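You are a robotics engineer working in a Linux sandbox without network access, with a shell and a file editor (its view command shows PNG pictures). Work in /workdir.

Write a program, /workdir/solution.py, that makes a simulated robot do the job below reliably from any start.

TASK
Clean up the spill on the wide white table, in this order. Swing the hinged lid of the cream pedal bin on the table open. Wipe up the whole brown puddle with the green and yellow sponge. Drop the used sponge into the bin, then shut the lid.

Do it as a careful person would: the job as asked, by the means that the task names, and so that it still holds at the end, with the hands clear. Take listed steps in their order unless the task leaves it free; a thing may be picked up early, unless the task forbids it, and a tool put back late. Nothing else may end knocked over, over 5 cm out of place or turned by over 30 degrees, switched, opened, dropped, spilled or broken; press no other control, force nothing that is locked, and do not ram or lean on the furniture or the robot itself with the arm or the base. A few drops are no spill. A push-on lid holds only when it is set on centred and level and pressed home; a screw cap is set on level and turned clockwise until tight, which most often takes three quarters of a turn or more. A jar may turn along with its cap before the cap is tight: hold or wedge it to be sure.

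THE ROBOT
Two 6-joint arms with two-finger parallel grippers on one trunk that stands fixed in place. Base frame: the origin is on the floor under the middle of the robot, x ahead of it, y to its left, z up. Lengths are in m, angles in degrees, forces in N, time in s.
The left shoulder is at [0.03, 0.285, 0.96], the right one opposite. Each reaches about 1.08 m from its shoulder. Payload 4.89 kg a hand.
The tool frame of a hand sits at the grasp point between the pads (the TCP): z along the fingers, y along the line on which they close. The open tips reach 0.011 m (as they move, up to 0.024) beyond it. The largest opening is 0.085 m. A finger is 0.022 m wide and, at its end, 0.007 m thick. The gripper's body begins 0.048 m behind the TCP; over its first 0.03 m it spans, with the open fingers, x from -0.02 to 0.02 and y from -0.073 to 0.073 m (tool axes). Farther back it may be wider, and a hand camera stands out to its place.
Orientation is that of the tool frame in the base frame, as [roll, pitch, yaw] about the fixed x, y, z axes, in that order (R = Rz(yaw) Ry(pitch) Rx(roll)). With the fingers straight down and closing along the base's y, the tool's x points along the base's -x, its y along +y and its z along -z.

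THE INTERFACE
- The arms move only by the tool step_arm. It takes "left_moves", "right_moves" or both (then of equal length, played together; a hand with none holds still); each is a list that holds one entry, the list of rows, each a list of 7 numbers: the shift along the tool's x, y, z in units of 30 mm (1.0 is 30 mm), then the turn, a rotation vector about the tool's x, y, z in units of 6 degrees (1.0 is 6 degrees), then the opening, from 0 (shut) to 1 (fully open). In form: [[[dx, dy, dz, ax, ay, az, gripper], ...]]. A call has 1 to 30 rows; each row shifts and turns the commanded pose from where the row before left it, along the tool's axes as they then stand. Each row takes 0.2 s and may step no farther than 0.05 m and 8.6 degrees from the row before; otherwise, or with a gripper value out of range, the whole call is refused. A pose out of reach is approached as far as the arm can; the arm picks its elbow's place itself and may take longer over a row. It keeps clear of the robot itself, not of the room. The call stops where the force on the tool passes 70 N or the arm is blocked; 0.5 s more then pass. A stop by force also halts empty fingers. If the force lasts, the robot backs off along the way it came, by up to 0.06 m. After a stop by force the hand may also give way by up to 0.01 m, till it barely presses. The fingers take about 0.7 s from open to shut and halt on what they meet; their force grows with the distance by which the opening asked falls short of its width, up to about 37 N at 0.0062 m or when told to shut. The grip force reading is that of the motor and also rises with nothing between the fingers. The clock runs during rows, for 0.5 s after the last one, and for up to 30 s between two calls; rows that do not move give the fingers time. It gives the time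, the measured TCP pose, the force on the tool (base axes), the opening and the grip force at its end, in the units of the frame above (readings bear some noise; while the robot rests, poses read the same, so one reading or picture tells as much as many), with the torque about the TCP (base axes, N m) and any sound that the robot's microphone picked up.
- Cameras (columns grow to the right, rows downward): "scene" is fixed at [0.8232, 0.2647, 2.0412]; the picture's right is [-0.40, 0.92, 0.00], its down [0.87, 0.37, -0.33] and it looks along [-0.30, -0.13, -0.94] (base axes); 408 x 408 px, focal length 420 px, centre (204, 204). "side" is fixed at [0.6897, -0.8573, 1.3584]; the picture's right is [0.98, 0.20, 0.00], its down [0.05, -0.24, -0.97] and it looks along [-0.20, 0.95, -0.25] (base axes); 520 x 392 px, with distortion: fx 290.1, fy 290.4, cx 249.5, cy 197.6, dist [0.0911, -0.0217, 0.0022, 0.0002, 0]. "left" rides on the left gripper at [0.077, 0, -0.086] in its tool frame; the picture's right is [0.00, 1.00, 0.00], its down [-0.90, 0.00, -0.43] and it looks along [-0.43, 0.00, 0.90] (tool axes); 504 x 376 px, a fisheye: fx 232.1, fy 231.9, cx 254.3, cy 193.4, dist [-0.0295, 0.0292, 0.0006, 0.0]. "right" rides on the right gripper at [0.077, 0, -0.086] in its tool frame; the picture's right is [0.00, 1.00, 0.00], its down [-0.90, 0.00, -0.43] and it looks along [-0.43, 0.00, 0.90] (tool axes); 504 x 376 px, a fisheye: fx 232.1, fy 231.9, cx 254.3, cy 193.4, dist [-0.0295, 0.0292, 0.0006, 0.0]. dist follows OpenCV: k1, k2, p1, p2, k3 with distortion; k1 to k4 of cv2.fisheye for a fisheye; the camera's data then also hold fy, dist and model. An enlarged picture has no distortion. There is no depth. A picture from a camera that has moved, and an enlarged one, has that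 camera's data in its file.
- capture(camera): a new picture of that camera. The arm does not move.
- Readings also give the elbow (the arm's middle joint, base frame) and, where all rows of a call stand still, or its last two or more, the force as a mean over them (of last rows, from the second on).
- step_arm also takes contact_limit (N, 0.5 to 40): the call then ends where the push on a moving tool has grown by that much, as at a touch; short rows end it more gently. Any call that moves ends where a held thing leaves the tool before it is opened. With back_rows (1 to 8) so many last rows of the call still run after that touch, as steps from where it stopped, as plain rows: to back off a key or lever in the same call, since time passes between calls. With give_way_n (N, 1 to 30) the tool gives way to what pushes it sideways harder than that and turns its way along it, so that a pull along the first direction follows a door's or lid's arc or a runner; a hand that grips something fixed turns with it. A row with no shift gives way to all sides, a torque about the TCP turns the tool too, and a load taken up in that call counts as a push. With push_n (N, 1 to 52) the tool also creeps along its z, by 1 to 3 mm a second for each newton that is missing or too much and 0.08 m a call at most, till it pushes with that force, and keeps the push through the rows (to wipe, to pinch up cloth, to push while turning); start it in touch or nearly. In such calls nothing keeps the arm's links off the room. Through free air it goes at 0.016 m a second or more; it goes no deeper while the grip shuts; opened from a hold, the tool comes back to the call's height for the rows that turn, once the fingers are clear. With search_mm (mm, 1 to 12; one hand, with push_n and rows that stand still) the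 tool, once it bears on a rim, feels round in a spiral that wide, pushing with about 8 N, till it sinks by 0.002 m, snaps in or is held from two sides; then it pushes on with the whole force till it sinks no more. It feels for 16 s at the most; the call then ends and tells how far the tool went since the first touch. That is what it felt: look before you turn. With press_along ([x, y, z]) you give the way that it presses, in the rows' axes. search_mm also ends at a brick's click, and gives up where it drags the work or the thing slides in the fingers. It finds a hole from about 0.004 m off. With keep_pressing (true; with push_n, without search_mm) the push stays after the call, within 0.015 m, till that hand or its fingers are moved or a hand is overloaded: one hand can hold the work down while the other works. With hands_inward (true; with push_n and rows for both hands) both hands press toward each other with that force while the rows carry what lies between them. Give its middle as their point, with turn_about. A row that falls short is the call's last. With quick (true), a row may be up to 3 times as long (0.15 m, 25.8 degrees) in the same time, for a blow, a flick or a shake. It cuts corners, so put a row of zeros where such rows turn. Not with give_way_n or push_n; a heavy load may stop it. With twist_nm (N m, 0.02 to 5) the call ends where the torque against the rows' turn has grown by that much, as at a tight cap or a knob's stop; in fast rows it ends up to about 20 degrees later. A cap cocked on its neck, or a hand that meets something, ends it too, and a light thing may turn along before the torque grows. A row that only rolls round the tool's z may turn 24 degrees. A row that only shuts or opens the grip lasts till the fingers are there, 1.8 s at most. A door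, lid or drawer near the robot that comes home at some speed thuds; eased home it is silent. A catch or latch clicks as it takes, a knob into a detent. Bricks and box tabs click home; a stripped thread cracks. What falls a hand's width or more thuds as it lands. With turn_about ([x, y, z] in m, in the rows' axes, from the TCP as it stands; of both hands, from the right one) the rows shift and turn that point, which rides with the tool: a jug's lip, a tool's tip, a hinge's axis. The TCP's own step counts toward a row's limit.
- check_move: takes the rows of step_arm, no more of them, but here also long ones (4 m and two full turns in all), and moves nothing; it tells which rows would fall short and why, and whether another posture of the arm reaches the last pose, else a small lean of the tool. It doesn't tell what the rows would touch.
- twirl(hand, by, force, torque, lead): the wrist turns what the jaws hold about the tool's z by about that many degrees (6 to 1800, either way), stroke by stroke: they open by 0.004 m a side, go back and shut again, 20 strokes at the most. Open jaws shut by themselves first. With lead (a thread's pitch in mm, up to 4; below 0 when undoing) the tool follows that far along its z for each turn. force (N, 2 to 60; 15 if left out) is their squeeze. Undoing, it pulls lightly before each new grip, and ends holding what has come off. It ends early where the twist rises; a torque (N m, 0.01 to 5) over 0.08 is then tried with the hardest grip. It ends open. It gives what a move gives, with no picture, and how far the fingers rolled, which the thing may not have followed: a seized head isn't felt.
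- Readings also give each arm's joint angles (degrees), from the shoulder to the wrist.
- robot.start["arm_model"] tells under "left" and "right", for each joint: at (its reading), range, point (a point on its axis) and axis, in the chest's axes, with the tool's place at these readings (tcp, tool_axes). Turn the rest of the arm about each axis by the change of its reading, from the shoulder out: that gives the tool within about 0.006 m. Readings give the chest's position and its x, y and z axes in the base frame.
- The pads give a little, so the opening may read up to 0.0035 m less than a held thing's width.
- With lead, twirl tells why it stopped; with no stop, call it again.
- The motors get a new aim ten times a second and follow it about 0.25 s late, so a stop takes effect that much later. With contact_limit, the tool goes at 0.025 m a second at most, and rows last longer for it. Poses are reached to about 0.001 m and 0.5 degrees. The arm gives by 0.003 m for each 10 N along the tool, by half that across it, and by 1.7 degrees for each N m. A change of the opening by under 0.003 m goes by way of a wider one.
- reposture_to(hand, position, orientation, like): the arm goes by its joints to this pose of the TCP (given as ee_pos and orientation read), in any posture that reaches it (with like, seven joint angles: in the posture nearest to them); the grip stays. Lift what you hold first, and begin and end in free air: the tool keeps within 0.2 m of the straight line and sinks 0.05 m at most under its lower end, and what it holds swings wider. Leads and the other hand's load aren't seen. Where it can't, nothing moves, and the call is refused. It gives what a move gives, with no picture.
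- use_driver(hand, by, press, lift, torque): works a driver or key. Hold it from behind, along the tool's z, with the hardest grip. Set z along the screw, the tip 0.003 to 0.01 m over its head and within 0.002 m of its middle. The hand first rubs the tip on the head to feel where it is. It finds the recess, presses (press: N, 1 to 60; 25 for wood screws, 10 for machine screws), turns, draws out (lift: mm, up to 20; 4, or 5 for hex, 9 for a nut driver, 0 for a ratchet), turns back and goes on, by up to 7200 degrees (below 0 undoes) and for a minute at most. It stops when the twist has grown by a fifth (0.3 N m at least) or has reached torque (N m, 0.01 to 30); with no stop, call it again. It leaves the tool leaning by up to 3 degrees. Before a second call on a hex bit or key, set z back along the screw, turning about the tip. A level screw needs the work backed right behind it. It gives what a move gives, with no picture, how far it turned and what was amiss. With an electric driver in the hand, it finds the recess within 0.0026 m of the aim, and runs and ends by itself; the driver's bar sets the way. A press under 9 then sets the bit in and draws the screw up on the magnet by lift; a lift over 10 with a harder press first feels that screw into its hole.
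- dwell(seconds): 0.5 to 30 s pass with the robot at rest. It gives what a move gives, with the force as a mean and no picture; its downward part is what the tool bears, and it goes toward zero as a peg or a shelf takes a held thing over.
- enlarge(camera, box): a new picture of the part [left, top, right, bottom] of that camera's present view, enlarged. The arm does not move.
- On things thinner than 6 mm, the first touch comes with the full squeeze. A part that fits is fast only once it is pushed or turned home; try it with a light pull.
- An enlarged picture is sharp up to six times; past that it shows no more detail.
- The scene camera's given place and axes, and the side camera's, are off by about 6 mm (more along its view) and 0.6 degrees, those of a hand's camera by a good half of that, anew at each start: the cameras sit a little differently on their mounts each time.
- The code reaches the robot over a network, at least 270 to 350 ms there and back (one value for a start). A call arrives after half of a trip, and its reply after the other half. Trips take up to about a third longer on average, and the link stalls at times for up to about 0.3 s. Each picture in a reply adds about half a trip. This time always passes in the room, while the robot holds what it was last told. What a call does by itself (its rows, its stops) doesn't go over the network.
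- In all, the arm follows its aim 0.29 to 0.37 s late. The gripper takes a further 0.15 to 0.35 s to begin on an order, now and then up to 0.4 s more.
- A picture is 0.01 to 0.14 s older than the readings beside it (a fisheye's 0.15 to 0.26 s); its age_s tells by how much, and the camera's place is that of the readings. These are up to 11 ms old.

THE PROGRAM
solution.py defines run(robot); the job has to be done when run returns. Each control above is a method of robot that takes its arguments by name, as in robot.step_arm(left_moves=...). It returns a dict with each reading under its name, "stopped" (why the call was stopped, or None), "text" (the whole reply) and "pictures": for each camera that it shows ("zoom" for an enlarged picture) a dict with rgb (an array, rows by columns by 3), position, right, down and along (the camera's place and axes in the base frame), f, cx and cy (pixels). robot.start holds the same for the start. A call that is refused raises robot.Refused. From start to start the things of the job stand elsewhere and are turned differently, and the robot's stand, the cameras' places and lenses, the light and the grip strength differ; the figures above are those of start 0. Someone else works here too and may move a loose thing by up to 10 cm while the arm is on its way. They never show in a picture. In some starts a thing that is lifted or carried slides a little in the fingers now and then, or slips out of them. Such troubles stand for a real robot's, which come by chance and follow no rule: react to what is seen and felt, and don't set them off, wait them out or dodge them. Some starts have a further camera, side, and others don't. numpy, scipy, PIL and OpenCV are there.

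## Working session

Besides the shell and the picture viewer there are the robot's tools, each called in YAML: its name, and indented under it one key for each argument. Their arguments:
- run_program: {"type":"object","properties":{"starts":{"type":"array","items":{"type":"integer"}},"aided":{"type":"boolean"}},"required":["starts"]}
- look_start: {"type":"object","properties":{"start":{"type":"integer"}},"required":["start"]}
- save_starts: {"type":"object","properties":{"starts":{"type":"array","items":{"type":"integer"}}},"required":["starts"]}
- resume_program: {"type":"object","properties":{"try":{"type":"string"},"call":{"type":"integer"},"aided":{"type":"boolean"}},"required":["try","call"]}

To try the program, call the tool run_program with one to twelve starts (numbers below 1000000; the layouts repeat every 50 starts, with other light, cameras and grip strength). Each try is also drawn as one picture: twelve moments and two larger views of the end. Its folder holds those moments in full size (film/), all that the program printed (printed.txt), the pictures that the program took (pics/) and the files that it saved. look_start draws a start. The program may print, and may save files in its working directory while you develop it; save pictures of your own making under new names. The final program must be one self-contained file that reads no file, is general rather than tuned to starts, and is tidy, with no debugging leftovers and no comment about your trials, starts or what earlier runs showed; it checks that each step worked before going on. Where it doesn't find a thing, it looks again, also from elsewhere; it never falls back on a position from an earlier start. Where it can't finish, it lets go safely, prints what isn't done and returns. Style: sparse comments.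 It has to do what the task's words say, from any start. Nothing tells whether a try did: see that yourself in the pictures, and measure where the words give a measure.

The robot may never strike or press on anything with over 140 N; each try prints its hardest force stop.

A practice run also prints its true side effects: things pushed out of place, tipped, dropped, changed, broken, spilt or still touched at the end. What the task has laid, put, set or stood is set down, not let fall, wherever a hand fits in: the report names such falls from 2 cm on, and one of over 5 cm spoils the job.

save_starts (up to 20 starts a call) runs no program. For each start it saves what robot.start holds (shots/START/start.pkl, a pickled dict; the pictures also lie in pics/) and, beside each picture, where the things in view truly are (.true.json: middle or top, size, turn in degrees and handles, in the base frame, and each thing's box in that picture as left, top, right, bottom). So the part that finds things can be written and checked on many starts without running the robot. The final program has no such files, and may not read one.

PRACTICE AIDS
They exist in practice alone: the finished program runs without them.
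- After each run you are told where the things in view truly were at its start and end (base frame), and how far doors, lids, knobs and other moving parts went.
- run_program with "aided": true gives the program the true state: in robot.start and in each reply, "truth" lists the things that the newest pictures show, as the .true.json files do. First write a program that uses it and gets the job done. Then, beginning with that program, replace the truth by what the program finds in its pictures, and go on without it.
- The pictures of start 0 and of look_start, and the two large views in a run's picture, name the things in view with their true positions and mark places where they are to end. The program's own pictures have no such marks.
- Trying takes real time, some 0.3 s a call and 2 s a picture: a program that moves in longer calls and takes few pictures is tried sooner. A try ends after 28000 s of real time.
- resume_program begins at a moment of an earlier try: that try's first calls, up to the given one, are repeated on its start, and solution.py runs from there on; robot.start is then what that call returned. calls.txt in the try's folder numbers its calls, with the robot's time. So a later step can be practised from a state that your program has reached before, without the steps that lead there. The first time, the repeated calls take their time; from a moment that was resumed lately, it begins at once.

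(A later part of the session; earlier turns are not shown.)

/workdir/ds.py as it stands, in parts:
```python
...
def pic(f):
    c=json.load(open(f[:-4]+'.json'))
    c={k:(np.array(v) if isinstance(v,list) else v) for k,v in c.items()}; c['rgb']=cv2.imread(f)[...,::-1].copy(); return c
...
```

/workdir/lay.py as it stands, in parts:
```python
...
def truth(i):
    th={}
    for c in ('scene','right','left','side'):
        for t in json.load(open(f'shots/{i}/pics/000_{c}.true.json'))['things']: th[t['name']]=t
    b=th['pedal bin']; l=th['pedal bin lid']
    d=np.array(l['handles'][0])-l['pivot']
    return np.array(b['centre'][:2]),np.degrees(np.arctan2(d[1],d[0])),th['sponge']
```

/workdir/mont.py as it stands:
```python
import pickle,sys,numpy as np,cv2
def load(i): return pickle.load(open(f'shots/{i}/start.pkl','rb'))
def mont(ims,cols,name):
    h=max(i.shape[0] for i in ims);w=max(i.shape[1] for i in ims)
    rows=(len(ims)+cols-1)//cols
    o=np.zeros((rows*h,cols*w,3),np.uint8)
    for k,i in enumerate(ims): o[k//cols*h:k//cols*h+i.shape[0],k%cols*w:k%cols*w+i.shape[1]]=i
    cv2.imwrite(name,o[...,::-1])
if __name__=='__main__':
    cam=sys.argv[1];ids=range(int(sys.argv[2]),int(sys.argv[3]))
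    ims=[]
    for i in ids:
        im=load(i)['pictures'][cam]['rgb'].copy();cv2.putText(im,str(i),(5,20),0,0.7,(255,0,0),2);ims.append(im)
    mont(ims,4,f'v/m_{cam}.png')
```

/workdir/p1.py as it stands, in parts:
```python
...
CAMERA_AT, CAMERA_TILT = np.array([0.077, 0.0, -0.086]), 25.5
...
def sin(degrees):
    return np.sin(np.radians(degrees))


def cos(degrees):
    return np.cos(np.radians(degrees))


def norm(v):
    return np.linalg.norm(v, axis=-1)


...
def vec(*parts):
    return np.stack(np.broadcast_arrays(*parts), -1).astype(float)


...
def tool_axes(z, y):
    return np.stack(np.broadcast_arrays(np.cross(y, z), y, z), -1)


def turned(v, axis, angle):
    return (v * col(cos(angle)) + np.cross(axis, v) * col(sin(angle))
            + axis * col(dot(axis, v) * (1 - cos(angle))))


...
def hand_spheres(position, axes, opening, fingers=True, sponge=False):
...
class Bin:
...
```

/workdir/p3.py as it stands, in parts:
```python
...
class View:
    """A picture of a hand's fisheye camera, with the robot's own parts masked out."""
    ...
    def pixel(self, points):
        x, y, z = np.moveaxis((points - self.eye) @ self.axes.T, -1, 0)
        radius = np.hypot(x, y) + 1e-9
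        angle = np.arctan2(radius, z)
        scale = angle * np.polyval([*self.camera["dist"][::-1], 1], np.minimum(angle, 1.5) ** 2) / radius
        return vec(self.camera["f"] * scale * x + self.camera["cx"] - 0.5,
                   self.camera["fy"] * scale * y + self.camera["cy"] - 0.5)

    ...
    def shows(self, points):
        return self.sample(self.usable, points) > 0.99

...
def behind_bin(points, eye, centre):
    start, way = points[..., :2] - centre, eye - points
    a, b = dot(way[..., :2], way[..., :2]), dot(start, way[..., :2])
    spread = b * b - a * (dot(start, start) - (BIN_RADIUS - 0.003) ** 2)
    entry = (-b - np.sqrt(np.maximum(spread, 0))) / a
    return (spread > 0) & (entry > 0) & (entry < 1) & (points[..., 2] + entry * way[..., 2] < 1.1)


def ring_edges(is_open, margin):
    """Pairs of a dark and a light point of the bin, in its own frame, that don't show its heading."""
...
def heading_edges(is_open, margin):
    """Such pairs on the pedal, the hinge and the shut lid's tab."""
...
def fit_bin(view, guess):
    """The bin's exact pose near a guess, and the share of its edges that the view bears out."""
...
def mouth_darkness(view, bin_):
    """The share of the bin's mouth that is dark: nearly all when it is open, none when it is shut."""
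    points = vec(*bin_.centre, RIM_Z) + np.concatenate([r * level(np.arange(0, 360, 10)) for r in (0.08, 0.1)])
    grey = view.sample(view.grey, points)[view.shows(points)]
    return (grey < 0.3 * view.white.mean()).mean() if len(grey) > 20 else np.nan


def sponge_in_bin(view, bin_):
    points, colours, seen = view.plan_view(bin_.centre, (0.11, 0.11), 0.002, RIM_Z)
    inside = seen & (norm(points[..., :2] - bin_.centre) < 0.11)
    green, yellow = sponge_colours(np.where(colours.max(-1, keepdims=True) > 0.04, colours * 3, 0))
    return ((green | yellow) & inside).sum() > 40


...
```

```bash
cd /workdir && cat e5.py && cat lib0.py && cat t2.py && cat t1.py && cat ds.py lay.py mp.py pr.sh; ls runs
```

```text
from lib0 import *
import time
OTHER={'left':'right','right':'left'}
def run(robot):
    a=Arms(robot)
    lid=thing(robot.start['truth'],'pedal bin lid')
    c=np.array(thing(robot.start['truth'],'pedal bin')['centre'][:2]); th=float(bearing(np.array(lid['handles'][0])-lid['pivot']))
    B=Bin(c,th)
    def room(h,**kw): return Room(h,B,whole_arm(OTHER[h],a.joints(OTHER[h])),opening=a.opening[h],**kw)
    def go(h,pose,tag,**kw):
        q=joints_for(h,*pose); t=time.time(); path=find_path(room(h,**kw),a.joints(h),q)
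        assert path is not None,tag
        ok=a.follow_joints(h,path); p,R=a.pose(h)
        print(tag,h,len(path),ok or a.reading['stopped'],'t',a.reading['t'],'err',((p-pose[0])*1000).round(1),np.degrees(Rotation.from_matrix(R.T@pose[1]).magnitude()).round(1),'dq',abs(a.joints(h)-q).max().round(1))
    def zoom(h,P,r):
        cam=a.capture(h); u=project(cam,P); s=cam['f']*r/norm(P-cam['position'])
        rep=robot.enlarge(camera=h,box=[int(max(0,u[0]-s)),int(max(0,u[1]-s)),int(min(504,u[0]+s)),int(min(376,u[1]+s))])
        try: print('   lid',thing(rep['truth'],'pedal bin lid')['now'],thing(rep['truth'],'pedal bin')['centre'],thing(rep['truth'],'pedal bin')['yaw'])
        except Exception: pass
    def look(h,P,near,far,tag,r,**kw):
        v=view_choices(room(h),a.joints(h),P,near,far,**kw); print(tag,round(v[0][0],2),v[0][1].round(2)); go(h,view_pose(P,v[0][1]),tag); zoom(h,P,r)
    park={h:(np.array([0.38,0.5*s,1.3]),pointing_down(180)) for h,s in SIDE.items()}
    go('right',park['right'],'park')
    tab=vec(*c,TAB_Z)+0.125*level(th)
    look('left',tab,0.2,0.35,'tab',0.1,wanted=pointing_down(0,15,th+180)[:,2])
    best={h:lid_styles(Room(h,B,whole_arm(OTHER[h],joints_for(OTHER[h],*park[OTHER[h]])))) for h in SIDE}
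    h=max(SIDE,key=lambda h:best[h][0][0] if best[h] else -9); st=best[h][0][1]; print(h,best[h][0])
    if h=='right': go('left',park['left'],'park')
    def poses(ang,slack=0.,back=0.):
        p,R,_=cage_poses(B,st,np.array(ang,float),slack,back); return list(zip(p,R))
    def rep(tag,ok): print(tag,ok or a.reading['stopped'],a.reading['t'],a.reading[h+'_ft_force'],[l for l in a.reading['text'].split('\n') if 'heard' in l],[t['now'] for t in a.reading['truth'] if t['name']=='pedal bin lid'])
    a.grip(h,CAGE_OPENING)
    go(h,poses([0],.5,.055)[0],'pre'); a.capture(h)
    rep('in',a.follow(h,poses([0],.5),step=0.005,contact_limit=3))
    rep('open',a.follow(h,poses([0,2,*np.arange(5,81,4),84,86.5,88.5,90,90])))
    rep('out',a.follow(h,poses([90],.5)+poses([90],.5,.055),step=0.012)); a.capture(h)
    B=replace(B,angle=90.); a.grip(h,FULL_OPENING)
    look('left' if h=='left' else 'right',vec(*c,RIM_Z),0.28,0.45,'inside',0.17)
    go(h,poses([90],.5,.055)[0],'pre2')
    rep('in',a.follow(h,poses([90],.5),step=0.005,contact_limit=3)); a.grip(h,CAGE_OPENING)
    rep('down',a.follow(h,poses([*np.arange(90,60,-2.5),*np.arange(60,5,-4)])))
    rep('home',a.follow(h,poses([5,3.5,2.5,*np.arange(2,-1.6,-0.25)],np.linspace(0,0,18))))
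    rep('out',a.follow(h,poses([0],.5)+poses([0],.5,.055),step=0.012))
    B=replace(B,angle=0.); zoom(OTHER[h],vec(*c,1.0),0.3)
import numpy as np, cv2, pickle
from scipy.spatial.transform import Rotation as Rot

def unit(v):
    v=np.asarray(v,float); return v/np.linalg.norm(v)
def frame(z,y):
    z=unit(z); y=np.asarray(y,float); y=unit(y-z*(y@z)); return np.column_stack([np.cross(y,z),y,z])
def rot(ax,deg): return Rot.from_rotvec(unit(ax)*np.radians(deg)).as_matrix()
def project(cam,P):
    d=np.asarray(P,float)-cam['position']
    x,y,z=d@cam['right'],d@cam['down'],d@cam['along']
    if cam.get('model')=='fisheye':
        r=np.hypot(x,y)+1e-12; t=np.arctan2(r,z); k=cam['dist']
        s=t*(1+k[0]*t**2+k[1]*t**4+k[2]*t**6+k[3]*t**8)/r
        a,b=x*s,y*s
    else:
        a,b=x/z,y/z
        if cam.get('model')=='radial':
            k1,k2,p1,p2,k3=cam['dist']; r2=a*a+b*b; g=1+k1*r2+k2*r2**2+k3*r2**3
            a,b=a*g+2*p1*a*b+p2*(r2+2*a*a), b*g+p1*(r2+2*b*b)+2*p2*a*b
    return np.stack([cam['f']*a+cam['cx'],cam.get('fy',cam['f'])*b+cam['cy']],-1)
class Bot:
    def __init__(s,robot):
        s.r=robot; s.last=robot.start; s.grip={h:min(1,s.last[h+'_opening']/0.085) for h in('left','right')}
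    def pose(s,h):
        return np.array(s.last[h+'_ee_pos']),Rot.from_euler('xyz',s.last[h+'_orientation'],degrees=True).as_matrix()
    def rows(s,h,poses,step=0.04,turn=7.5,grip=None):
        p,R=s.pose(h); out=[]
        if grip is not None: s.grip[h]=grip
        for p1,R1 in poses:
            p1=np.asarray(p1,float)
            w=Rot.from_matrix(R.T@R1).as_rotvec()
            n=max(1,int(np.ceil(max(np.linalg.norm(p1-p)/step,np.degrees(np.linalg.norm(w))/turn))))
            dp=(p1-p)/n; dR=Rot.from_rotvec(w/n).as_matrix()
            for i in range(n):
                out.append([*(R.T@dp/0.03),*(np.degrees(w/n)/6),s.grip[h]]); R=R@dR
            p=p1;R=R1
        return [[float(v) for v in r] for r in out]
    def send(s,h,rows,**kw):
        for i in range(0,len(rows),30):
            s.last=s.r.step_arm(**{h+'_moves':[rows[i:i+30]]},**kw)
            if s.last['stopped']: print('STOP',s.last['stopped']); break
        return s.last
    def move(s,h,poses,step=0.04,turn=7.5,grip=None,**kw):
        return s.send(h,s.rows(h,poses,step,turn,grip),**kw)
    def show(s,h,tag=''):
        l=s.last; print(tag,'t',l['t'],*[(k,l[h+'_'+k]) for k in('ee_pos','orientation','ft_force','moment','opening','grip_force','joint angles')],l['stopped'])
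    def cap(s,c):
        r=s.r.capture(camera=c); s.truth=r.get('truth'); return r['pictures'][c]
    def zoom(s,c,box):
        r=s.r.enlarge(camera=c,box=[int(b) for b in box]); return r['pictures']['zoom']
def thing(tr,name):
    if isinstance(tr,dict): tr=tr['things']
    return [t for t in tr if t['name']==name][0]
def ortho(cam,c,half,res,z):
    n=int(2*half/res); g=(np.arange(n)-n/2+.5)*res
    X,Y=np.meshgrid(c[0]+g,c[1]+g,indexing='ij'); P=np.stack([X,Y,X*0+z],-1)
    uv=project(cam,P).astype(np.float32)
    return cv2.remap(cam['rgb'],uv[...,0]-.5,uv[...,1]-.5,cv2.INTER_LINEAR),P
from p3 import *
from ds import *
from lay import truth
from mont import mont
import time
np.set_printoptions(precision=3,suppress=True,linewidth=200)
def wrap(a,m=360): return (a+m/2)%m-m/2
def views(s):
    own=joined([whole_arm(h,np.delete(s[h+'_joint angles'],2)) for h in SIDE])
    return {h:View(s['pictures'][h],own) for h in SIDE}
if __name__=='__main__':
  for i in range(40):
    V=views(start(i)); c,th,sp=truth(i); t=time.time()
    b=search_bin(list(V.values())); o=f'{i} bin {((b.centre-c)*1000).round()} {wrap(b.heading-th):.0f} {time.time()-t:.1f}s'
    k=np.array(sp['corners']); e=max([k[1]-k[0],k[2]-k[1]],key=norm)
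    for h in SIDE:
        s=find_sponge(V[h]); o+=f' | {h[0]} '+(f'{((s.centre-sp["centre"][:2])*1000).round()} {wrap(s.heading-bearing(e),180):.0f} {s.width}' if s else 'NONE')
        p=find_puddle(V[h],b); o+=' pud '+('NONE' if p is None else f'{p.mean(0)} {np.ptp(p,axis=0)}' if h=='right' else 'ok')
    if p is not None: o+=' gap %.3f %.3f'%(norm(p.mean(0)-c),norm(p-c).min())
    print(o,flush=True)
  V=views(start(0)); mont([(v.rgb*(0.5+0.5*v.usable[...,None])+(1-v.usable[...,None])*[60,0,0]).astype(np.uint8) for v in V.values()],2,'v/m.png')
from p1 import *
from lay import truth
import time,sys
PARK={h:joints_for(h,np.array([0.36,0.55*s,1.3]),pointing_down(180)) for h,s in SIDE.items()}
print(PARK)
oth={'left':'right','right':'left'}
print(joints_for('left',np.array([0.4018,0.3339,1.0954]),Rotation.from_euler('xyz',[179.7,30.4,-171.0],degrees=True).as_matrix()), tool_pose('right',np.array([29.6,15.1,21.1,36.2,90,29.6])))
np.set_printoptions(precision=2,suppress=True,linewidth=200)
for i in range(40):
    c,th,sp=truth(i); o=f'{i} {c} {th:.0f}'; t=time.time()
    for h in SIDE:
        room=Room(h,Bin(c,th),whole_arm(oth[h],PARK[oth[h]]))
        r=lid_styles(room); o+=f' | {h[0]} '+(f'{r[0][0]:.2f} {r[0][1].round().astype(int)[:5]}' if r else '-')
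    for h in SIDE:
        r=drop_choices(Room(h,Bin(c,th,90.),whole_arm(oth[h],PARK[oth[h]]))); o+=f' | drop {h[0]} '+(f'{r[0][0]:.2f} {r[0][1][[0,2,4]]}' if r else '-')
    print(o,'%.1fs'%(time.time()-t),flush=True)
import glob,json,cv2,numpy as np,pickle
def pic(f):
    c=json.load(open(f[:-4]+'.json'))
    c={k:(np.array(v) if isinstance(v,list) else v) for k,v in c.items()}; c['rgb']=cv2.imread(f)[...,::-1].copy(); return c
def start(i): return pickle.load(open(f'shots/{i}/start.pkl','rb'))
import pickle,json,numpy as np
def truth(i):
    th={}
    for c in ('scene','right','left','side'):
        for t in json.load(open(f'shots/{i}/pics/000_{c}.true.json'))['things']: th[t['name']]=t
    b=th['pedal bin']; l=th['pedal bin lid']
    d=np.array(l['handles'][0])-l['pivot']
    return np.array(b['centre'][:2]),np.degrees(np.arctan2(d[1],d[0])),th['sponge']
import sys,glob,cv2
from mont import mont
fs=sys.argv[3:]
sc=float(sys.argv[2])
mont([cv2.resize(cv2.imread(f)[...,::-1],None,fx=sc,fy=sc,interpolation=cv2.INTER_AREA) for f in fs],int(sys.argv[1]),'v/m.png')
#!/bin/bash
sed -e "s/('//g; s/',//g; s/)//g; s/stopped in row.*changed by as much.*/TOUCH/" $1/printed.txt | cut -c1-${2:-260}
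003_start37
004_start14
005_start4
006_start4
007_start15
007_start27
007_start30
007_start5
```

```bash
cd /workdir && ls runs/007_start30 runs/007_start30/pics && cat runs/007_start30/calls.txt | head -60; cat runs/007_start27/printed.txt | cut -c1-250; nproc; free -g
```

```text
runs/007_start30:
calls.txt
film
film.png
pics
printed.txt
solution.py

runs/007_start30/pics:
000_left.json
000_left.png
000_right.json
000_right.png
000_scene.json
000_scene.png
000_side.json
000_side.png
004_left.json
004_left.png
005_zoom.json
005_zoom.png
010_left.json
010_left.png
015_left.json
015_left.png
019_left.json
019_left.png
020_zoom.json
020_zoom.png
031_right.json
031_right.png
032_zoom.json
032_zoom.png
1 3.8 s step_arm
2 7.4 s step_arm
3 7.8 s capture
4 8.2 s enlarge
5 13.3 s step_arm
6 20.7 s step_arm
7 21.1 s capture
8 24.4 s step_arm
9 30.6 s step_arm
10 32.8 s step_arm
11 33.0 s capture
12 35.4 s step_arm
13 41.1 s step_arm
14 41.4 s capture
15 41.9 s enlarge
16 47.5 s step_arm
17 50.8 s step_arm
18 52.8 s step_arm
19 59.0 s step_arm
20 63.6 s step_arm
21 65.8 s step_arm
22 66.1 s capture
23 66.5 s enlarge
park right 2 True t 2.9 err [ 0.5 -0.1 -0.4] 0.2 dq 0.2
tab 0.83 [ 2.0000e-01 -7.8880e+01  1.4860e+01 -2.6464e+02]
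tab left 2 True t 7.5 err [-0.4  0.3  0. ] 0.3 dq 0.5
   lid -0.0 [0.63, 0.106, 0.917] 6.0
right (np.float64(0.9685486319059461), array([61.10799915, 60.38500152,  2.64820049, -1.23412287,  2.4126799 ,
       -0.54768375]))
park left 2 True t 16.7 err [-0.5 -0.3  0.4] 0.2 dq 0.1
pre right 2 True t 24.4 err [-0.7  0.6  0.5] 0.2 dq 0.4
in True 28.1 [-0.7, -0.6, -0.3] [] [-0.0]
open True 34.3 [0.1, -0.1, 4.7] [] [89.1]
out True 36.4 [0.4, -0.5, -0.2] [] [87.1]
inside 0.87 [ 0.28  6.57  1.7  62.73]
inside right 5 True t 43.6 err [-0.3  0.1 -0. ] 0.4 dq 0.4
   lid 87.1 [0.63, 0.106, 0.917] 6.0
pre2 right 5 True t 48.3 err [ 0.4 -0.2 -0.2] 0.3 dq 0.3
in True 51.5 [0.4, 0.1, -0.3] [] [87.1]
down True 59.8 [-1.5, 0.2, -1.3] [] [7.0]
home True 64.4 [-1.2, -0.7, -0.2] [] [-0.0]
out True 66.6 [0.7, -1.2, 0.9] [] [-0.0]
   lid -0.0 [0.63, 0.106, 0.917] 6.0
2
               total        used        free      shared  buff/cache   available
Mem:               3           0           3           0           0           3
Swap:              0           0           0
```

View /workdir/start0/pics/000_side.png

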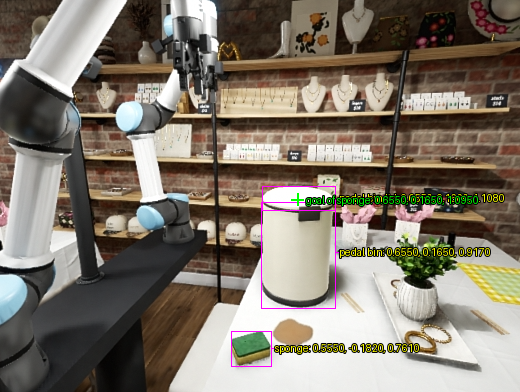

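```bash
cd /workdir && cat > t3.py <<'E'
from p3 import *
from ds import *
from lay import truth
from mont import mont
import time,glob
np.set_printoptions(precision=3,suppress=True,linewidth=200)
def wrap(a,m=360): return (a+m/2)%m-m/2
def own(cam,opening):
    # tool pose from camera pose
    y=cam['right']; z=turned(cam['along'],y,CAMERA_TILT)
    R=tool_axes(z,y); p=cam['position']-R@CAMERA_AT
    return hand_spheres(p,R,opening)
def draw(v,b,sc=2):
    im=cv2.resize(np.clip(v.rgb*(0.6+0.4*v.usable[...,None])+(1-v.usable[...,None])*[50,0,0],0,255).astype(np.uint8),None,fx=sc,fy=sc)
    e=np.concatenate([ring_edges(b.angle>0,0.002),heading_edges(b.angle>0,0.002)],1)
    r,t,z=np.moveaxis(e,-1,0); P=vec(b.centre[0]+r*cos(b.heading)-t*sin(b.heading),b.centre[1]+r*sin(b.heading)+t*cos(b.heading),z)
    seen=(v.shows(P)&~behind_bin(P,v.eye,b.centre)).all(0)
    for k,c in ((0,(255,0,0)),(1,(0,160,255))):
        for u in (v.pixel(P[k][seen])+.5)*sc: cv2.circle(im,(int(u[0]),int(u[1])),1,c,-1)
    return im
if __name__=='__main__':
  ims=[]
  for s in (30,5,15,27):
    c,th,_=truth(s)
    fs=sorted(glob.glob(f'runs/007_start{s}/pics/0[0-9][0-9]_[lr]*.png'))
    fs=[f for f in fs if '/000' not in f]
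    for k,f in enumerate(fs):
        cam=pic(f); ang=90. if k in (2,3) else 0.
        v=View(cam,own(cam,0.04 if k in(1,2) else 0.085))
        t=time.time(); b,share=fit_bin(v,Bin(c+[0.008,-0.006],th+(4 if ang==0 else 0),ang))
        b2,share2=fit_bin(v,Bin(c+[0.008,-0.006],th+180,ang))
        print(s,k,((b.centre-c)*1000).round(1),round(wrap(b.heading-th),1),round(share,2),'wrong',round(share2,2),'dark',round(mouth_darkness(v,b),2),sponge_in_bin(v,b),'%.1f'%(time.time()-t))
        if k in (0,3): ims.append(draw(v,b,1.5))
  mont(ims[:4],2,'v/m.png'); mont(ims[4:],2,'v/m2.png')
E
python3 t3.py
```

```text
30 0 [-0.6  2. ] 1.0 0.3 wrong 0.01 dark 0.0 False 0.4
30 1 [ -8.7 -19.6] -4.7 0.49 wrong 0.16 dark 0.12 False 0.4
30 2 [ 3.  -2.5] 0.2 0.54 wrong 0.0 dark 1.0 True 0.3
30 3 [ 1.4 -2.9] 1.4 0.55 wrong 0.19 dark 1.0 False 0.3
30 4 [11.6  7.9] 0.1 0.63 wrong 0.07 dark nan False 0.4
5 0 [-7.7  1.9] 1.1 0.4 wrong 0.16 dark 0.03 False 0.4
5 1 [ 3.4 -4.1] -2.7 0.61 wrong 0.06 dark 0.15 False 0.4
5 2 [ 2.5 -7.7] 1.0 0.0 wrong 0.55 dark 0.82 True 0.3
5 3 [-5. -5.] 1.7 0.54 wrong 0.56 dark 1.0 False 0.3
5 4 [-1.6  4. ] -0.6 0.53 wrong 0.01 dark nan False 0.3
15 0 [-6.3  1.4] -0.9 0.27 wrong -0.13 dark 0.0 False 0.4
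15 1 [-6.4 -3. ] -6.4 0.22 wrong 0.07 dark 0.28 True 0.4
15 2 [-5.4  3.7] 0.6 0.45 wrong 0.28 dark nan True 0.3
15 3 [0.1 1.9] 0.6 0.54 wrong 0.47 dark 1.0 False 0.3
15 4 [ 0.1 13.5] -7.1 0.68 wrong 0.1 dark nan False 0.4
27 0 [-3.1  2.3] 2.1 0.24 wrong 0.05 dark 0.0 False 0.4
27 1 [-2.   6.5] 0.7 0.44 wrong 0.07 dark 0.18 False 0.4
27 2 [-5.6 -4.9] 1.4 0.16 wrong 0.44 dark 1.0 True 0.4
27 3 [0.1 1.1] 0.4 0.54 wrong 0.56 dark 1.0 False 0.4
27 4 [ 5.8 -4.7] -2.0 0.27 wrong 0.35 dark 0.0 False 0.4
```

View /workdir/v/m.png

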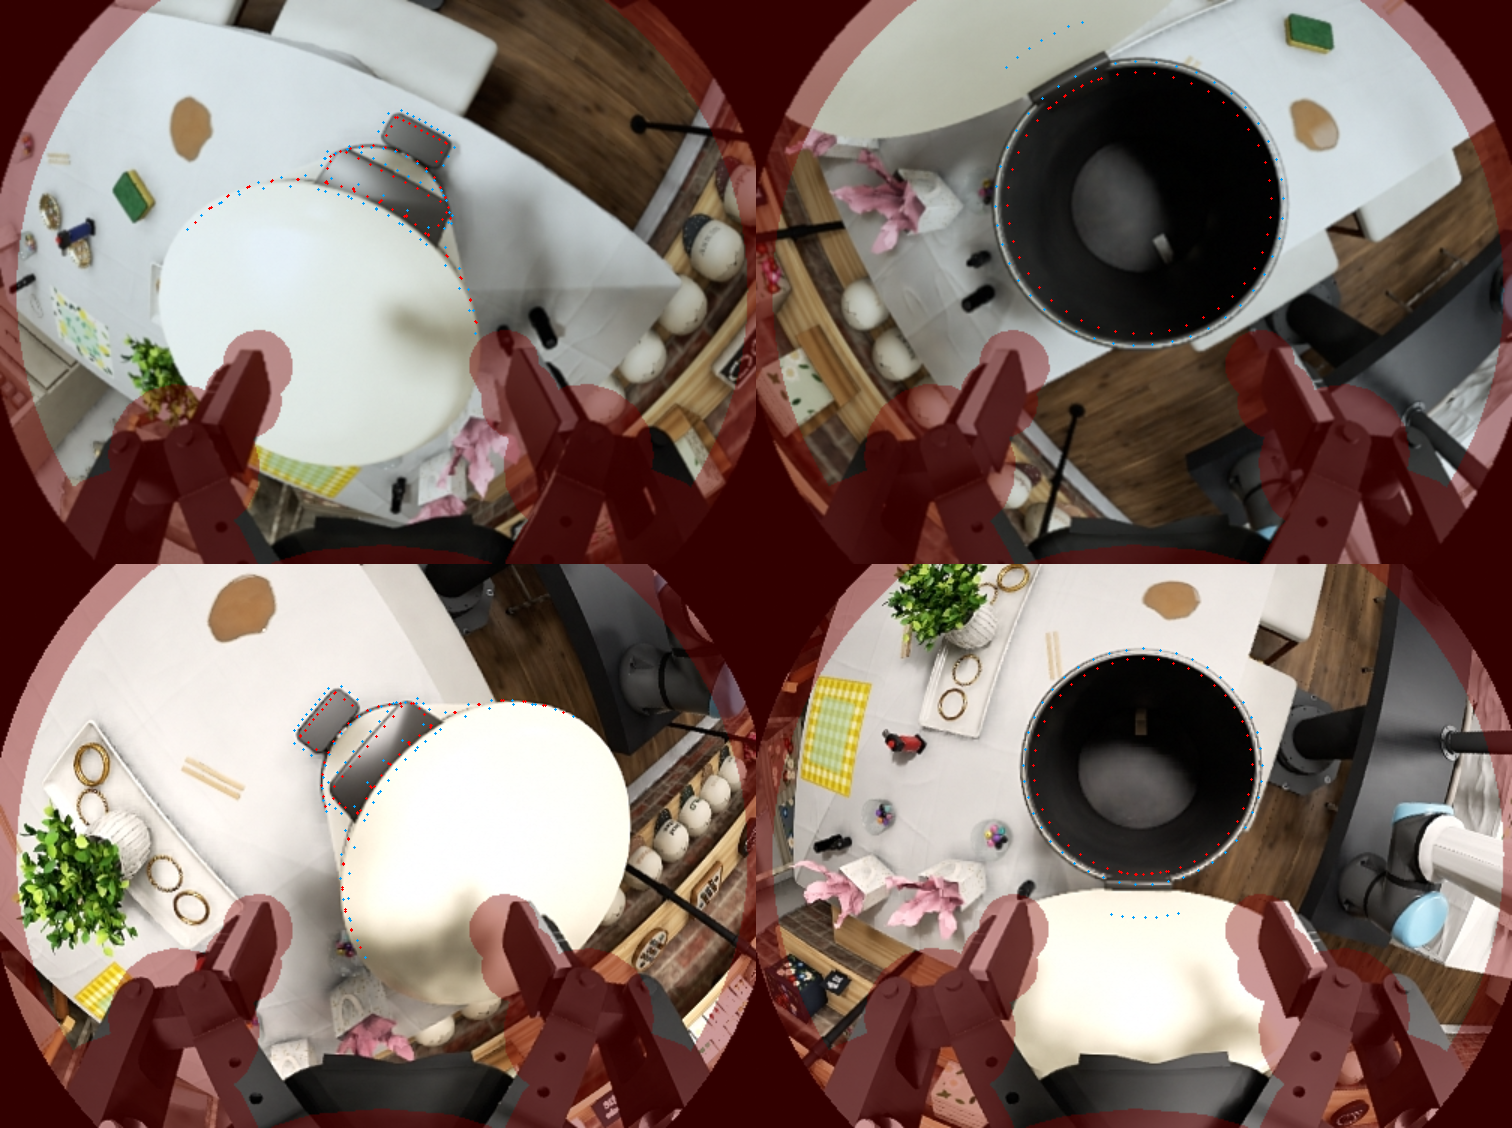

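View /workdir/v/m2.png

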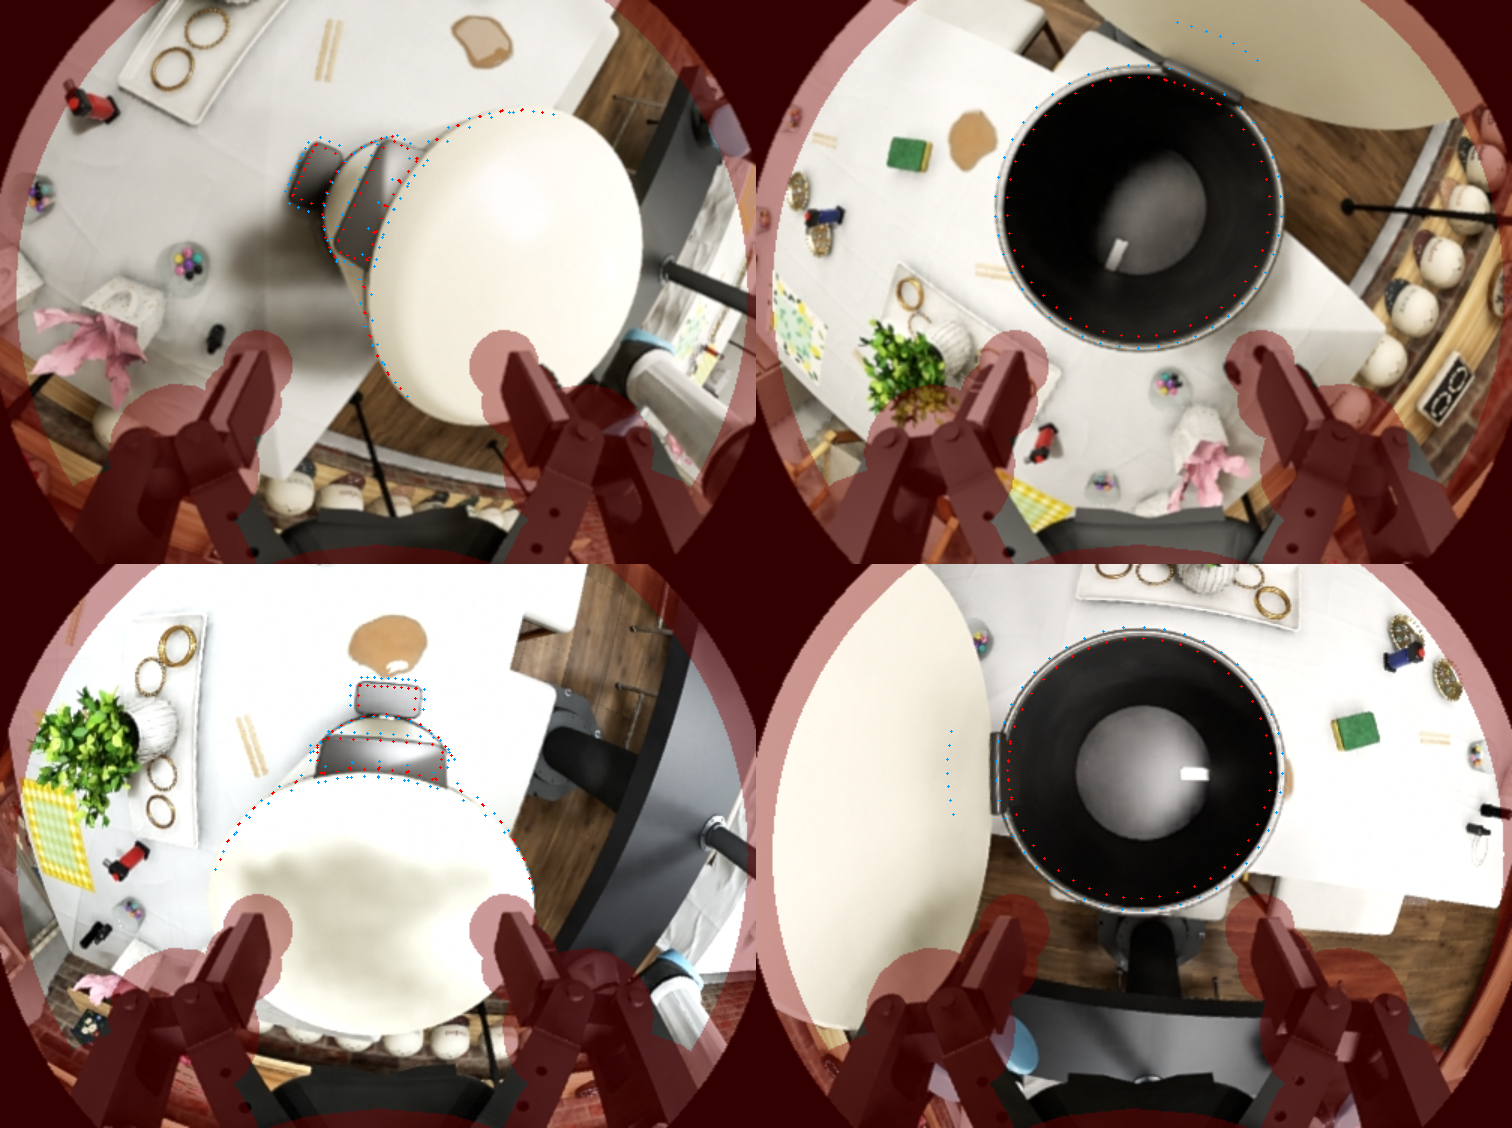

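```bash
cd /workdir && cat e4.py; ./pr.sh runs/006_start4 200 | head -40; cat > t4.py <<'E'
import json,numpy as np
np.set_printoptions(precision=3,suppress=True,linewidth=200)
for i in range(40):
    th={}
    for c in ('scene','right','left','side'):
        try:
            for t in json.load(open(f'shots/{i}/pics/000_{c}.true.json'))['things']: th[t['name']]=t
        except Exception: pass
    if i==0: print({k:(v.get('centre'),v.get('size')) for k,v in th.items()})
    sp=np.array(th['sponge']['centre']); k=np.array(th['sponge']['corners']); e=max([k[1]-k[0],k[2]-k[1]],key=np.linalg.norm)
    o=sorted((round(float(np.linalg.norm(np.array(v['centre'][:2])-sp[:2])),3),k) for k,v in th.items() if 'centre' in v and k!='sponge')
    print(i,sp[:2],round(np.degrees(np.arctan2(e[1],e[0]))),o[:2])
E
python3 t4.py
```

```text
def down(y): return frame([0,0,-1],[y[0],y[1],0])
def puddle(cam,c,half=0.2):
    im,P=ortho(cam,c,half,0.001,0.745); f=im.astype(float)+1
    m=((f[...,0]/f[...,2]>1.35)&(f[...,0]/f[...,1]>1.12)&(f[...,0]>110)).astype(np.uint8)
    n,l,st,_=cv2.connectedComponentsWithStats(m)
    if n<2: return im,P[:0,0]
    return im,P[l==1+st[1:,4].argmax()]
def run(robot):
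    b=Bot(robot); h='right'
    def rep(tag): b.show(h,tag); print('    ',[l for l in b.last['text'].split('\n') if 'heard' in l or 'mean' in l and h in l])
    sp=thing(robot.start['truth'],'sponge'); c=np.array(sp['centre']);k=np.array(sp['corners'])[:,:2]
    e=[k[1]-k[0],k[2]-k[1]];print([np.linalg.norm(x) for x in e]); w=unit(min(e,key=np.linalg.norm)); w=w*np.sign(w[1])
    R0=down([0,1])
    b.move(h,[([0.55,-0.15,1.0],R0)]); cam=b.cap(h); im,pp=puddle(cam,[0.65,-0.1],0.15); pc=pp.mean(0); print('puddle',pc,len(pp),pp.min(0),pp.max(0))
    cv2.imwrite('o0.png',ortho(cam,pc,0.15,0.001,0.745)[0][...,::-1])
    R=down(w)
    b.move(h,[([c[0],c[1],0.84],R)]); b.cap(h)
    b.move(h,[([c[0],c[1],0.775],R)],step=0.015); rep('down')
    for g in (0.06,0.054,0.048,0.042):
        b.move(h,[b.pose(h)]*3,grip=g/0.085); rep(f'grip {g}')
    b.cap(h)
    b.move(h,[([c[0],c[1],0.86],R)]); rep('up'); b.cap(h)
    def look(n):
        p,_=b.pose(h); b.move(h,[([p[0],p[1],0.9],R0),([pc[0]+0.11,pc[1],0.95],R0)]); cam=b.cap(h); im,pp=puddle(cam,pc,0.15); print('left',len(pp)); cv2.imwrite(f'o{n}.png',im[...,::-1])
        print(thing(b.truth,'sponge')); rep('look')
    look(1)
    for n,(off,dr,F) in enumerate([([-0.06,-0.09],[0,0.17],0),([-0.06,-0.05],[0.17,0],2),([0.06,-0.09],[0,0.17],2),([0,0.09],[0,-0.17],5)]):
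        s=pc+[*off,0]
        b.move(h,[([s[0],s[1],0.88],R0),([s[0],s[1],0.785],R0)])
        b.move(h,[([s[0],s[1],0.770],R0)],step=0.001,contact_limit=1.5); rep('touch')
        p,_=b.pose(h)
        b.move(h,[(p+[*dr,0],R0)],step=0.012,**({'push_n':F} if F else {})); rep('wiped'); b.cap(h)
        look(2+n)
[np.float64(0.060108235708594825, np.float64(0.08980534505250784]
puddle [ 0.66626841 -0.02303862  0.745     ] 8882 [ 0.6105 -0.0725  0.745 ] [0.7255 0.0305 0.745 ]
down t 8.1 ee_pos [0.8543, -0.1735, 0.7743] orientation [179.9, 0.1, 134.4] ft_force [-0.3, 0.0, 0.5] moment [0.01, 0.0, -0.01] opening 0.0851 grip_force 0.2 joint angles [8.0, 58.9, 0.0, 55.8, 114.8,
     []
grip 0.06 t 10.2 ee_pos [0.8541, -0.1728, 0.7748] orientation [179.8, 0.1, 134.4] ft_force [-0.1, -0.1, 1.3] moment [-0.02, -0.02, 0.0] opening 0.0612 grip_force 3.0 joint angles [8.0, 58.8, 0.0, 55.8
     ['right_mean force: [0.23, 0.26, 1.12]']
grip 0.054 t 12.2 ee_pos [0.8538, -0.1733, 0.7756] orientation [179.7, 0.1, 134.4] ft_force [0.0, 0.9, 2.3] moment [0.05, -0.02, 0.0] opening 0.0534 grip_force 5.6 joint angles [8.0, 58.7, 0.0, 56.0, 
     ['right_mean force: [0.27, 0.44, 3.12]']
grip 0.048 t 14.2 ee_pos [0.8541, -0.1732, 0.7758] orientation [179.6, 0.1, 134.4] ft_force [0.1, 1.4, 4.3] moment [-0.01, 0.01, 0.0] opening 0.0499 grip_force 6.6 joint angles [8.0, 58.6, 0.0, 56.1, 
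     ['right_mean force: [0.18, 0.56, 4.13]']
grip 0.042 t 16.9 ee_pos [0.854, -0.1732, 0.7767] orientation [179.8, 0.0, 134.4] ft_force [0.5, 0.6, 5.3] moment [0.06, -0.03, -0.03] opening 0.0447 grip_force 8.2 joint angles [8.0, 58.7, 0.0, 55.8,
     ['right_mean force: [-0.09, 0.68, 5.02]']
up t 19.0 ee_pos [0.8555, -0.1725, 0.8569] orientation [180.0, -0.1, 134.4] ft_force [0.4, 0.3, -0.4] moment [0.0, 0.03, -0.01] opening 0.0443 grip_force 6.4 joint angles [8.0, 54.4, 0.0, 51.6, 105.9,
     []
left 8642
{'name': 'sponge 'centre': [0.775, -0.023, 0.929], 'corners': [[0.819, 0.008, 0.916], [0.732, 0.008, 0.916], [0.732, -0.055, 0.917], [0.819, -0.055, 0.917]], 'top_z': 0.947}
look t 22.9 ee_pos [0.7745, -0.0235, 0.9492] orientation [-179.7, 0.0, 179.6] ft_force [0.1, 0.3, 0.7] moment [-0.03, 0.0, 0.03] opening 0.0443 grip_force 6.1 joint angles [19.7, 48.4, 0.0, 49.0, 97.4
     []
STOP TOUCH
touch t 28.3 ee_pos [0.6086, -0.1135, 0.7818] orientation [-180.0, 0.2, -179.8] ft_force [0.7, 0.4, 0.5] moment [0.0, -0.01, 0.02] opening 0.0443 grip_force 6.6 joint angles [16.9, 35.0, 0.0, 101.6, 1
     []
wiped t 32.3 ee_pos [0.6077, 0.0562, 0.7817] orientation [-179.9, 0.1, -179.8] ft_force [0.3, -0.4, 0.6] moment [-0.03, 0.02, -0.07] opening 0.0443 grip_force 6.1 joint angles [30.4, 45.0, 0.0, 82.1, 
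     []
left 4617
{'name': 'sponge 'centre': [0.777, -0.024, 0.931], 'corners': [[0.82, 0.007, 0.918], [0.733, 0.007, 0.918], [0.734, -0.055, 0.919], [0.82, -0.055, 0.918]], 'top_z': 0.949}
look t 35.4 ee_pos [0.7759, -0.0239, 0.9508] orientation [180.0, -0.3, 179.8] ft_force [0.4, -0.4, 0.4] moment [0.01, 0.01, 0.01] opening 0.0443 grip_force 6.0 joint angles [19.5, 48.6, 0.0, 48.3, 96.
     []
STOP TOUCH
touch t 40.5 ee_pos [0.607, -0.0717, 0.7818] orientation [179.9, -0.1, 179.8] ft_force [0.6, 0.2, -0.2] moment [0.03, 0.05, 0.0] opening 0.0443 grip_force 6.7 joint angles [20.5, 37.0, 0.0, 97.7, 134.
     []
wiped t 44.7 ee_pos [0.7756, -0.0729, 0.7806] orientation [-180.0, 0.2, -179.6] ft_force [-0.9, 0.5, 1.0] moment [0.02, 0.05, 0.01] opening 0.0443 grip_force 7.1 joint angles [16.2, 53.4, 0.0, 65.8, 1
     []
left 2846
{'name': 'sponge 'centre': [0.779, -0.023, 0.927], 'corners': [[0.822, 0.008, 0.914], [0.736, 0.008, 0.914], [0.736, -0.055, 0.915], [0.823, -0.054, 0.914]], 'top_z': 0.945}
look t 47.1 ee_pos [0.7783, -0.023, 0.9467] orientation [-179.8, -0.1, 179.8] ft_force [-0.1, 0.9, -0.9] moment [-0.06, 0.02, 0.02] opening 0.0443 grip_force 6.2 joint angles [19.6, 49.2, 0.0, 48.0, 9
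     []
STOP TOUCH
touch t 52.6 ee_pos [0.7246, -0.1125, 0.7812] orientation [180.0, 0.0, 179.8] ft_force [-0.3, -0.4, 1.3] moment [-0.01, -0.03, -0.03] opening 0.0443 grip_force 6.3 joint angles [14.3, 45.8, 0.0, 80.7,
     []
wiped t 56.5 ee_pos [0.7239, 0.0571, 0.7802] orientation [179.9, 0.3, -179.7] ft_force [0.0, -1.6, 0.7] moment [-0.08, -0.01, 0.03] opening 0.0443 grip_force 6.3 joint angles [26.3, 56.4, 0.0, 59.9, 1
{'pedal bin lid': ([0.655, 0.166, 1.108], None), 'sponge': ([0.555, -0.182, 0.761], None), 'pedal bin': ([0.655, 0.165, 0.917], [0.25, 0.25, 0.345])}
0 [ 0.555 -0.182] -148 [(0.361, 'pedal bin'), (0.362, 'pedal bin lid')]
1 [ 0.746 -0.47 ] -93 [(0.667, 'pedal bin lid'), (0.668, 'pedal bin')]
2 [ 0.738 -0.282] -138 [(0.563, 'pedal bin'), (0.564, 'pedal bin lid')]
3 [ 0.551 -0.443] -166 [(0.657, 'pedal bin lid'), (0.658, 'pedal bin')]
4 [ 0.855 -0.173] -45 [(0.588, 'pedal bin'), (0.588, 'pedal bin lid')]
5 [ 0.523 -0.332] -141 [(0.685, 'pedal bin lid'), (0.686, 'pedal bin')]
6 [ 0.72  -0.221] -179 [(0.463, 'pedal bin'), (0.464, 'pedal bin lid')]
7 [ 0.735 -0.269] -159 [(0.469, 'pedal bin'), (0.47, 'pedal bin lid')]
8 [ 0.712 -0.608] -51 [(1.032, 'pedal bin lid'), (1.033, 'pedal bin')]
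9 [ 0.873 -0.256] -24 [(0.754, 'pedal bin'), (0.755, 'pedal bin lid')]
10 [ 0.595 -0.413] -146 [(0.577, 'pedal bin'), (0.578, 'pedal bin lid')]
11 [ 0.739 -0.292] -5 [(0.677, 'pedal bin lid'), (0.678, 'pedal bin')]
12 [ 0.685 -0.299] -39 [(0.518, 'pedal bin lid'), (0.519, 'pedal bin')]
13 [ 0.699 -0.366] -117 [(0.636, 'pedal bin lid'), (0.637, 'pedal bin')]
14 [ 0.648 -0.281] -5 [(0.478, 'pedal bin'), (0.478, 'pedal bin lid')]
15 [ 0.75  -0.139] -72 [(0.486, 'pedal bin'), (0.486, 'pedal bin lid')]
16 [ 0.837 -0.322] -41 [(0.625, 'pedal bin lid'), (0.627, 'pedal bin')]
17 [ 0.538 -0.268] -148 [(0.585, 'pedal bin lid'), (0.586, 'pedal bin')]
18 [ 0.819 -0.141] -100 [(0.534, 'pedal bin lid'), (0.535, 'pedal bin')]
19 [ 0.831 -0.385] -97 [(0.754, 'pedal bin'), (0.754, 'pedal bin lid')]
20 [ 0.563 -0.185] -74 [(0.383, 'pedal bin'), (0.384, 'pedal bin lid')]
21 [ 0.739 -0.398] -106 [(0.704, 'pedal bin'), (0.705, 'pedal bin lid')]
22 [ 0.865 -0.176] -176 [(0.587, 'pedal bin lid'), (0.588, 'pedal bin')]
23 [ 0.547 -0.365] -149 [(0.768, 'pedal bin lid'), (0.769, 'pedal bin')]
24 [ 0.5   -0.254] -78 [(0.43, 'pedal bin lid'), (0.431, 'pedal bin')]
25 [ 0.847 -0.3  ] -27 [(0.596, 'pedal bin'), (0.596, 'pedal bin lid')]
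26 [ 0.752 -0.546] -37 [(0.793, 'pedal bin'), (0.794, 'pedal bin lid')]
27 [ 0.785 -0.297] -65 [(0.431, 'pedal bin lid'), (0.432, 'pedal bin')]
28 [ 0.796 -0.352] -90 [(0.739, 'pedal bin lid'), (0.74, 'pedal bin')]
29 [ 0.853 -0.172] -144 [(0.413, 'pedal bin'), (0.414, 'pedal bin lid')]
30 [ 0.831 -0.128] -123 [(0.499, 'pedal bin'), (0.499, 'pedal bin lid')]
31 [ 0.605 -0.295] -61 [(0.605, 'pedal bin lid'), (0.606, 'pedal bin')]
32 [ 0.591 -0.494] -166 [(0.888, 'pedal bin lid'), (0.889, 'pedal bin')]
33 [ 0.633 -0.358] -141 [(0.608, 'pedal bin'), (0.609, 'pedal bin lid')]
34 [ 0.657 -0.308] -143 [(0.793, 'pedal bin'), (0.794, 'pedal bin lid')]
35 [ 0.513 -0.465] -35 [(0.699, 'pedal bin lid'), (0.7, 'pedal bin')]
36 [ 0.733 -0.409] -13 [(0.589, 'pedal bin lid'), (0.59, 'pedal bin')]
37 [ 0.902 -0.25 ] -11 [(0.671, 'pedal bin'), (0.671, 'pedal bin lid')]
38 [ 0.666 -0.446] -163 [(0.616, 'pedal bin'), (0.617, 'pedal bin lid')]
39 [ 0.824 -0.382] 179 [(0.626, 'pedal bin'), (0.626, 'pedal bin lid')]
```

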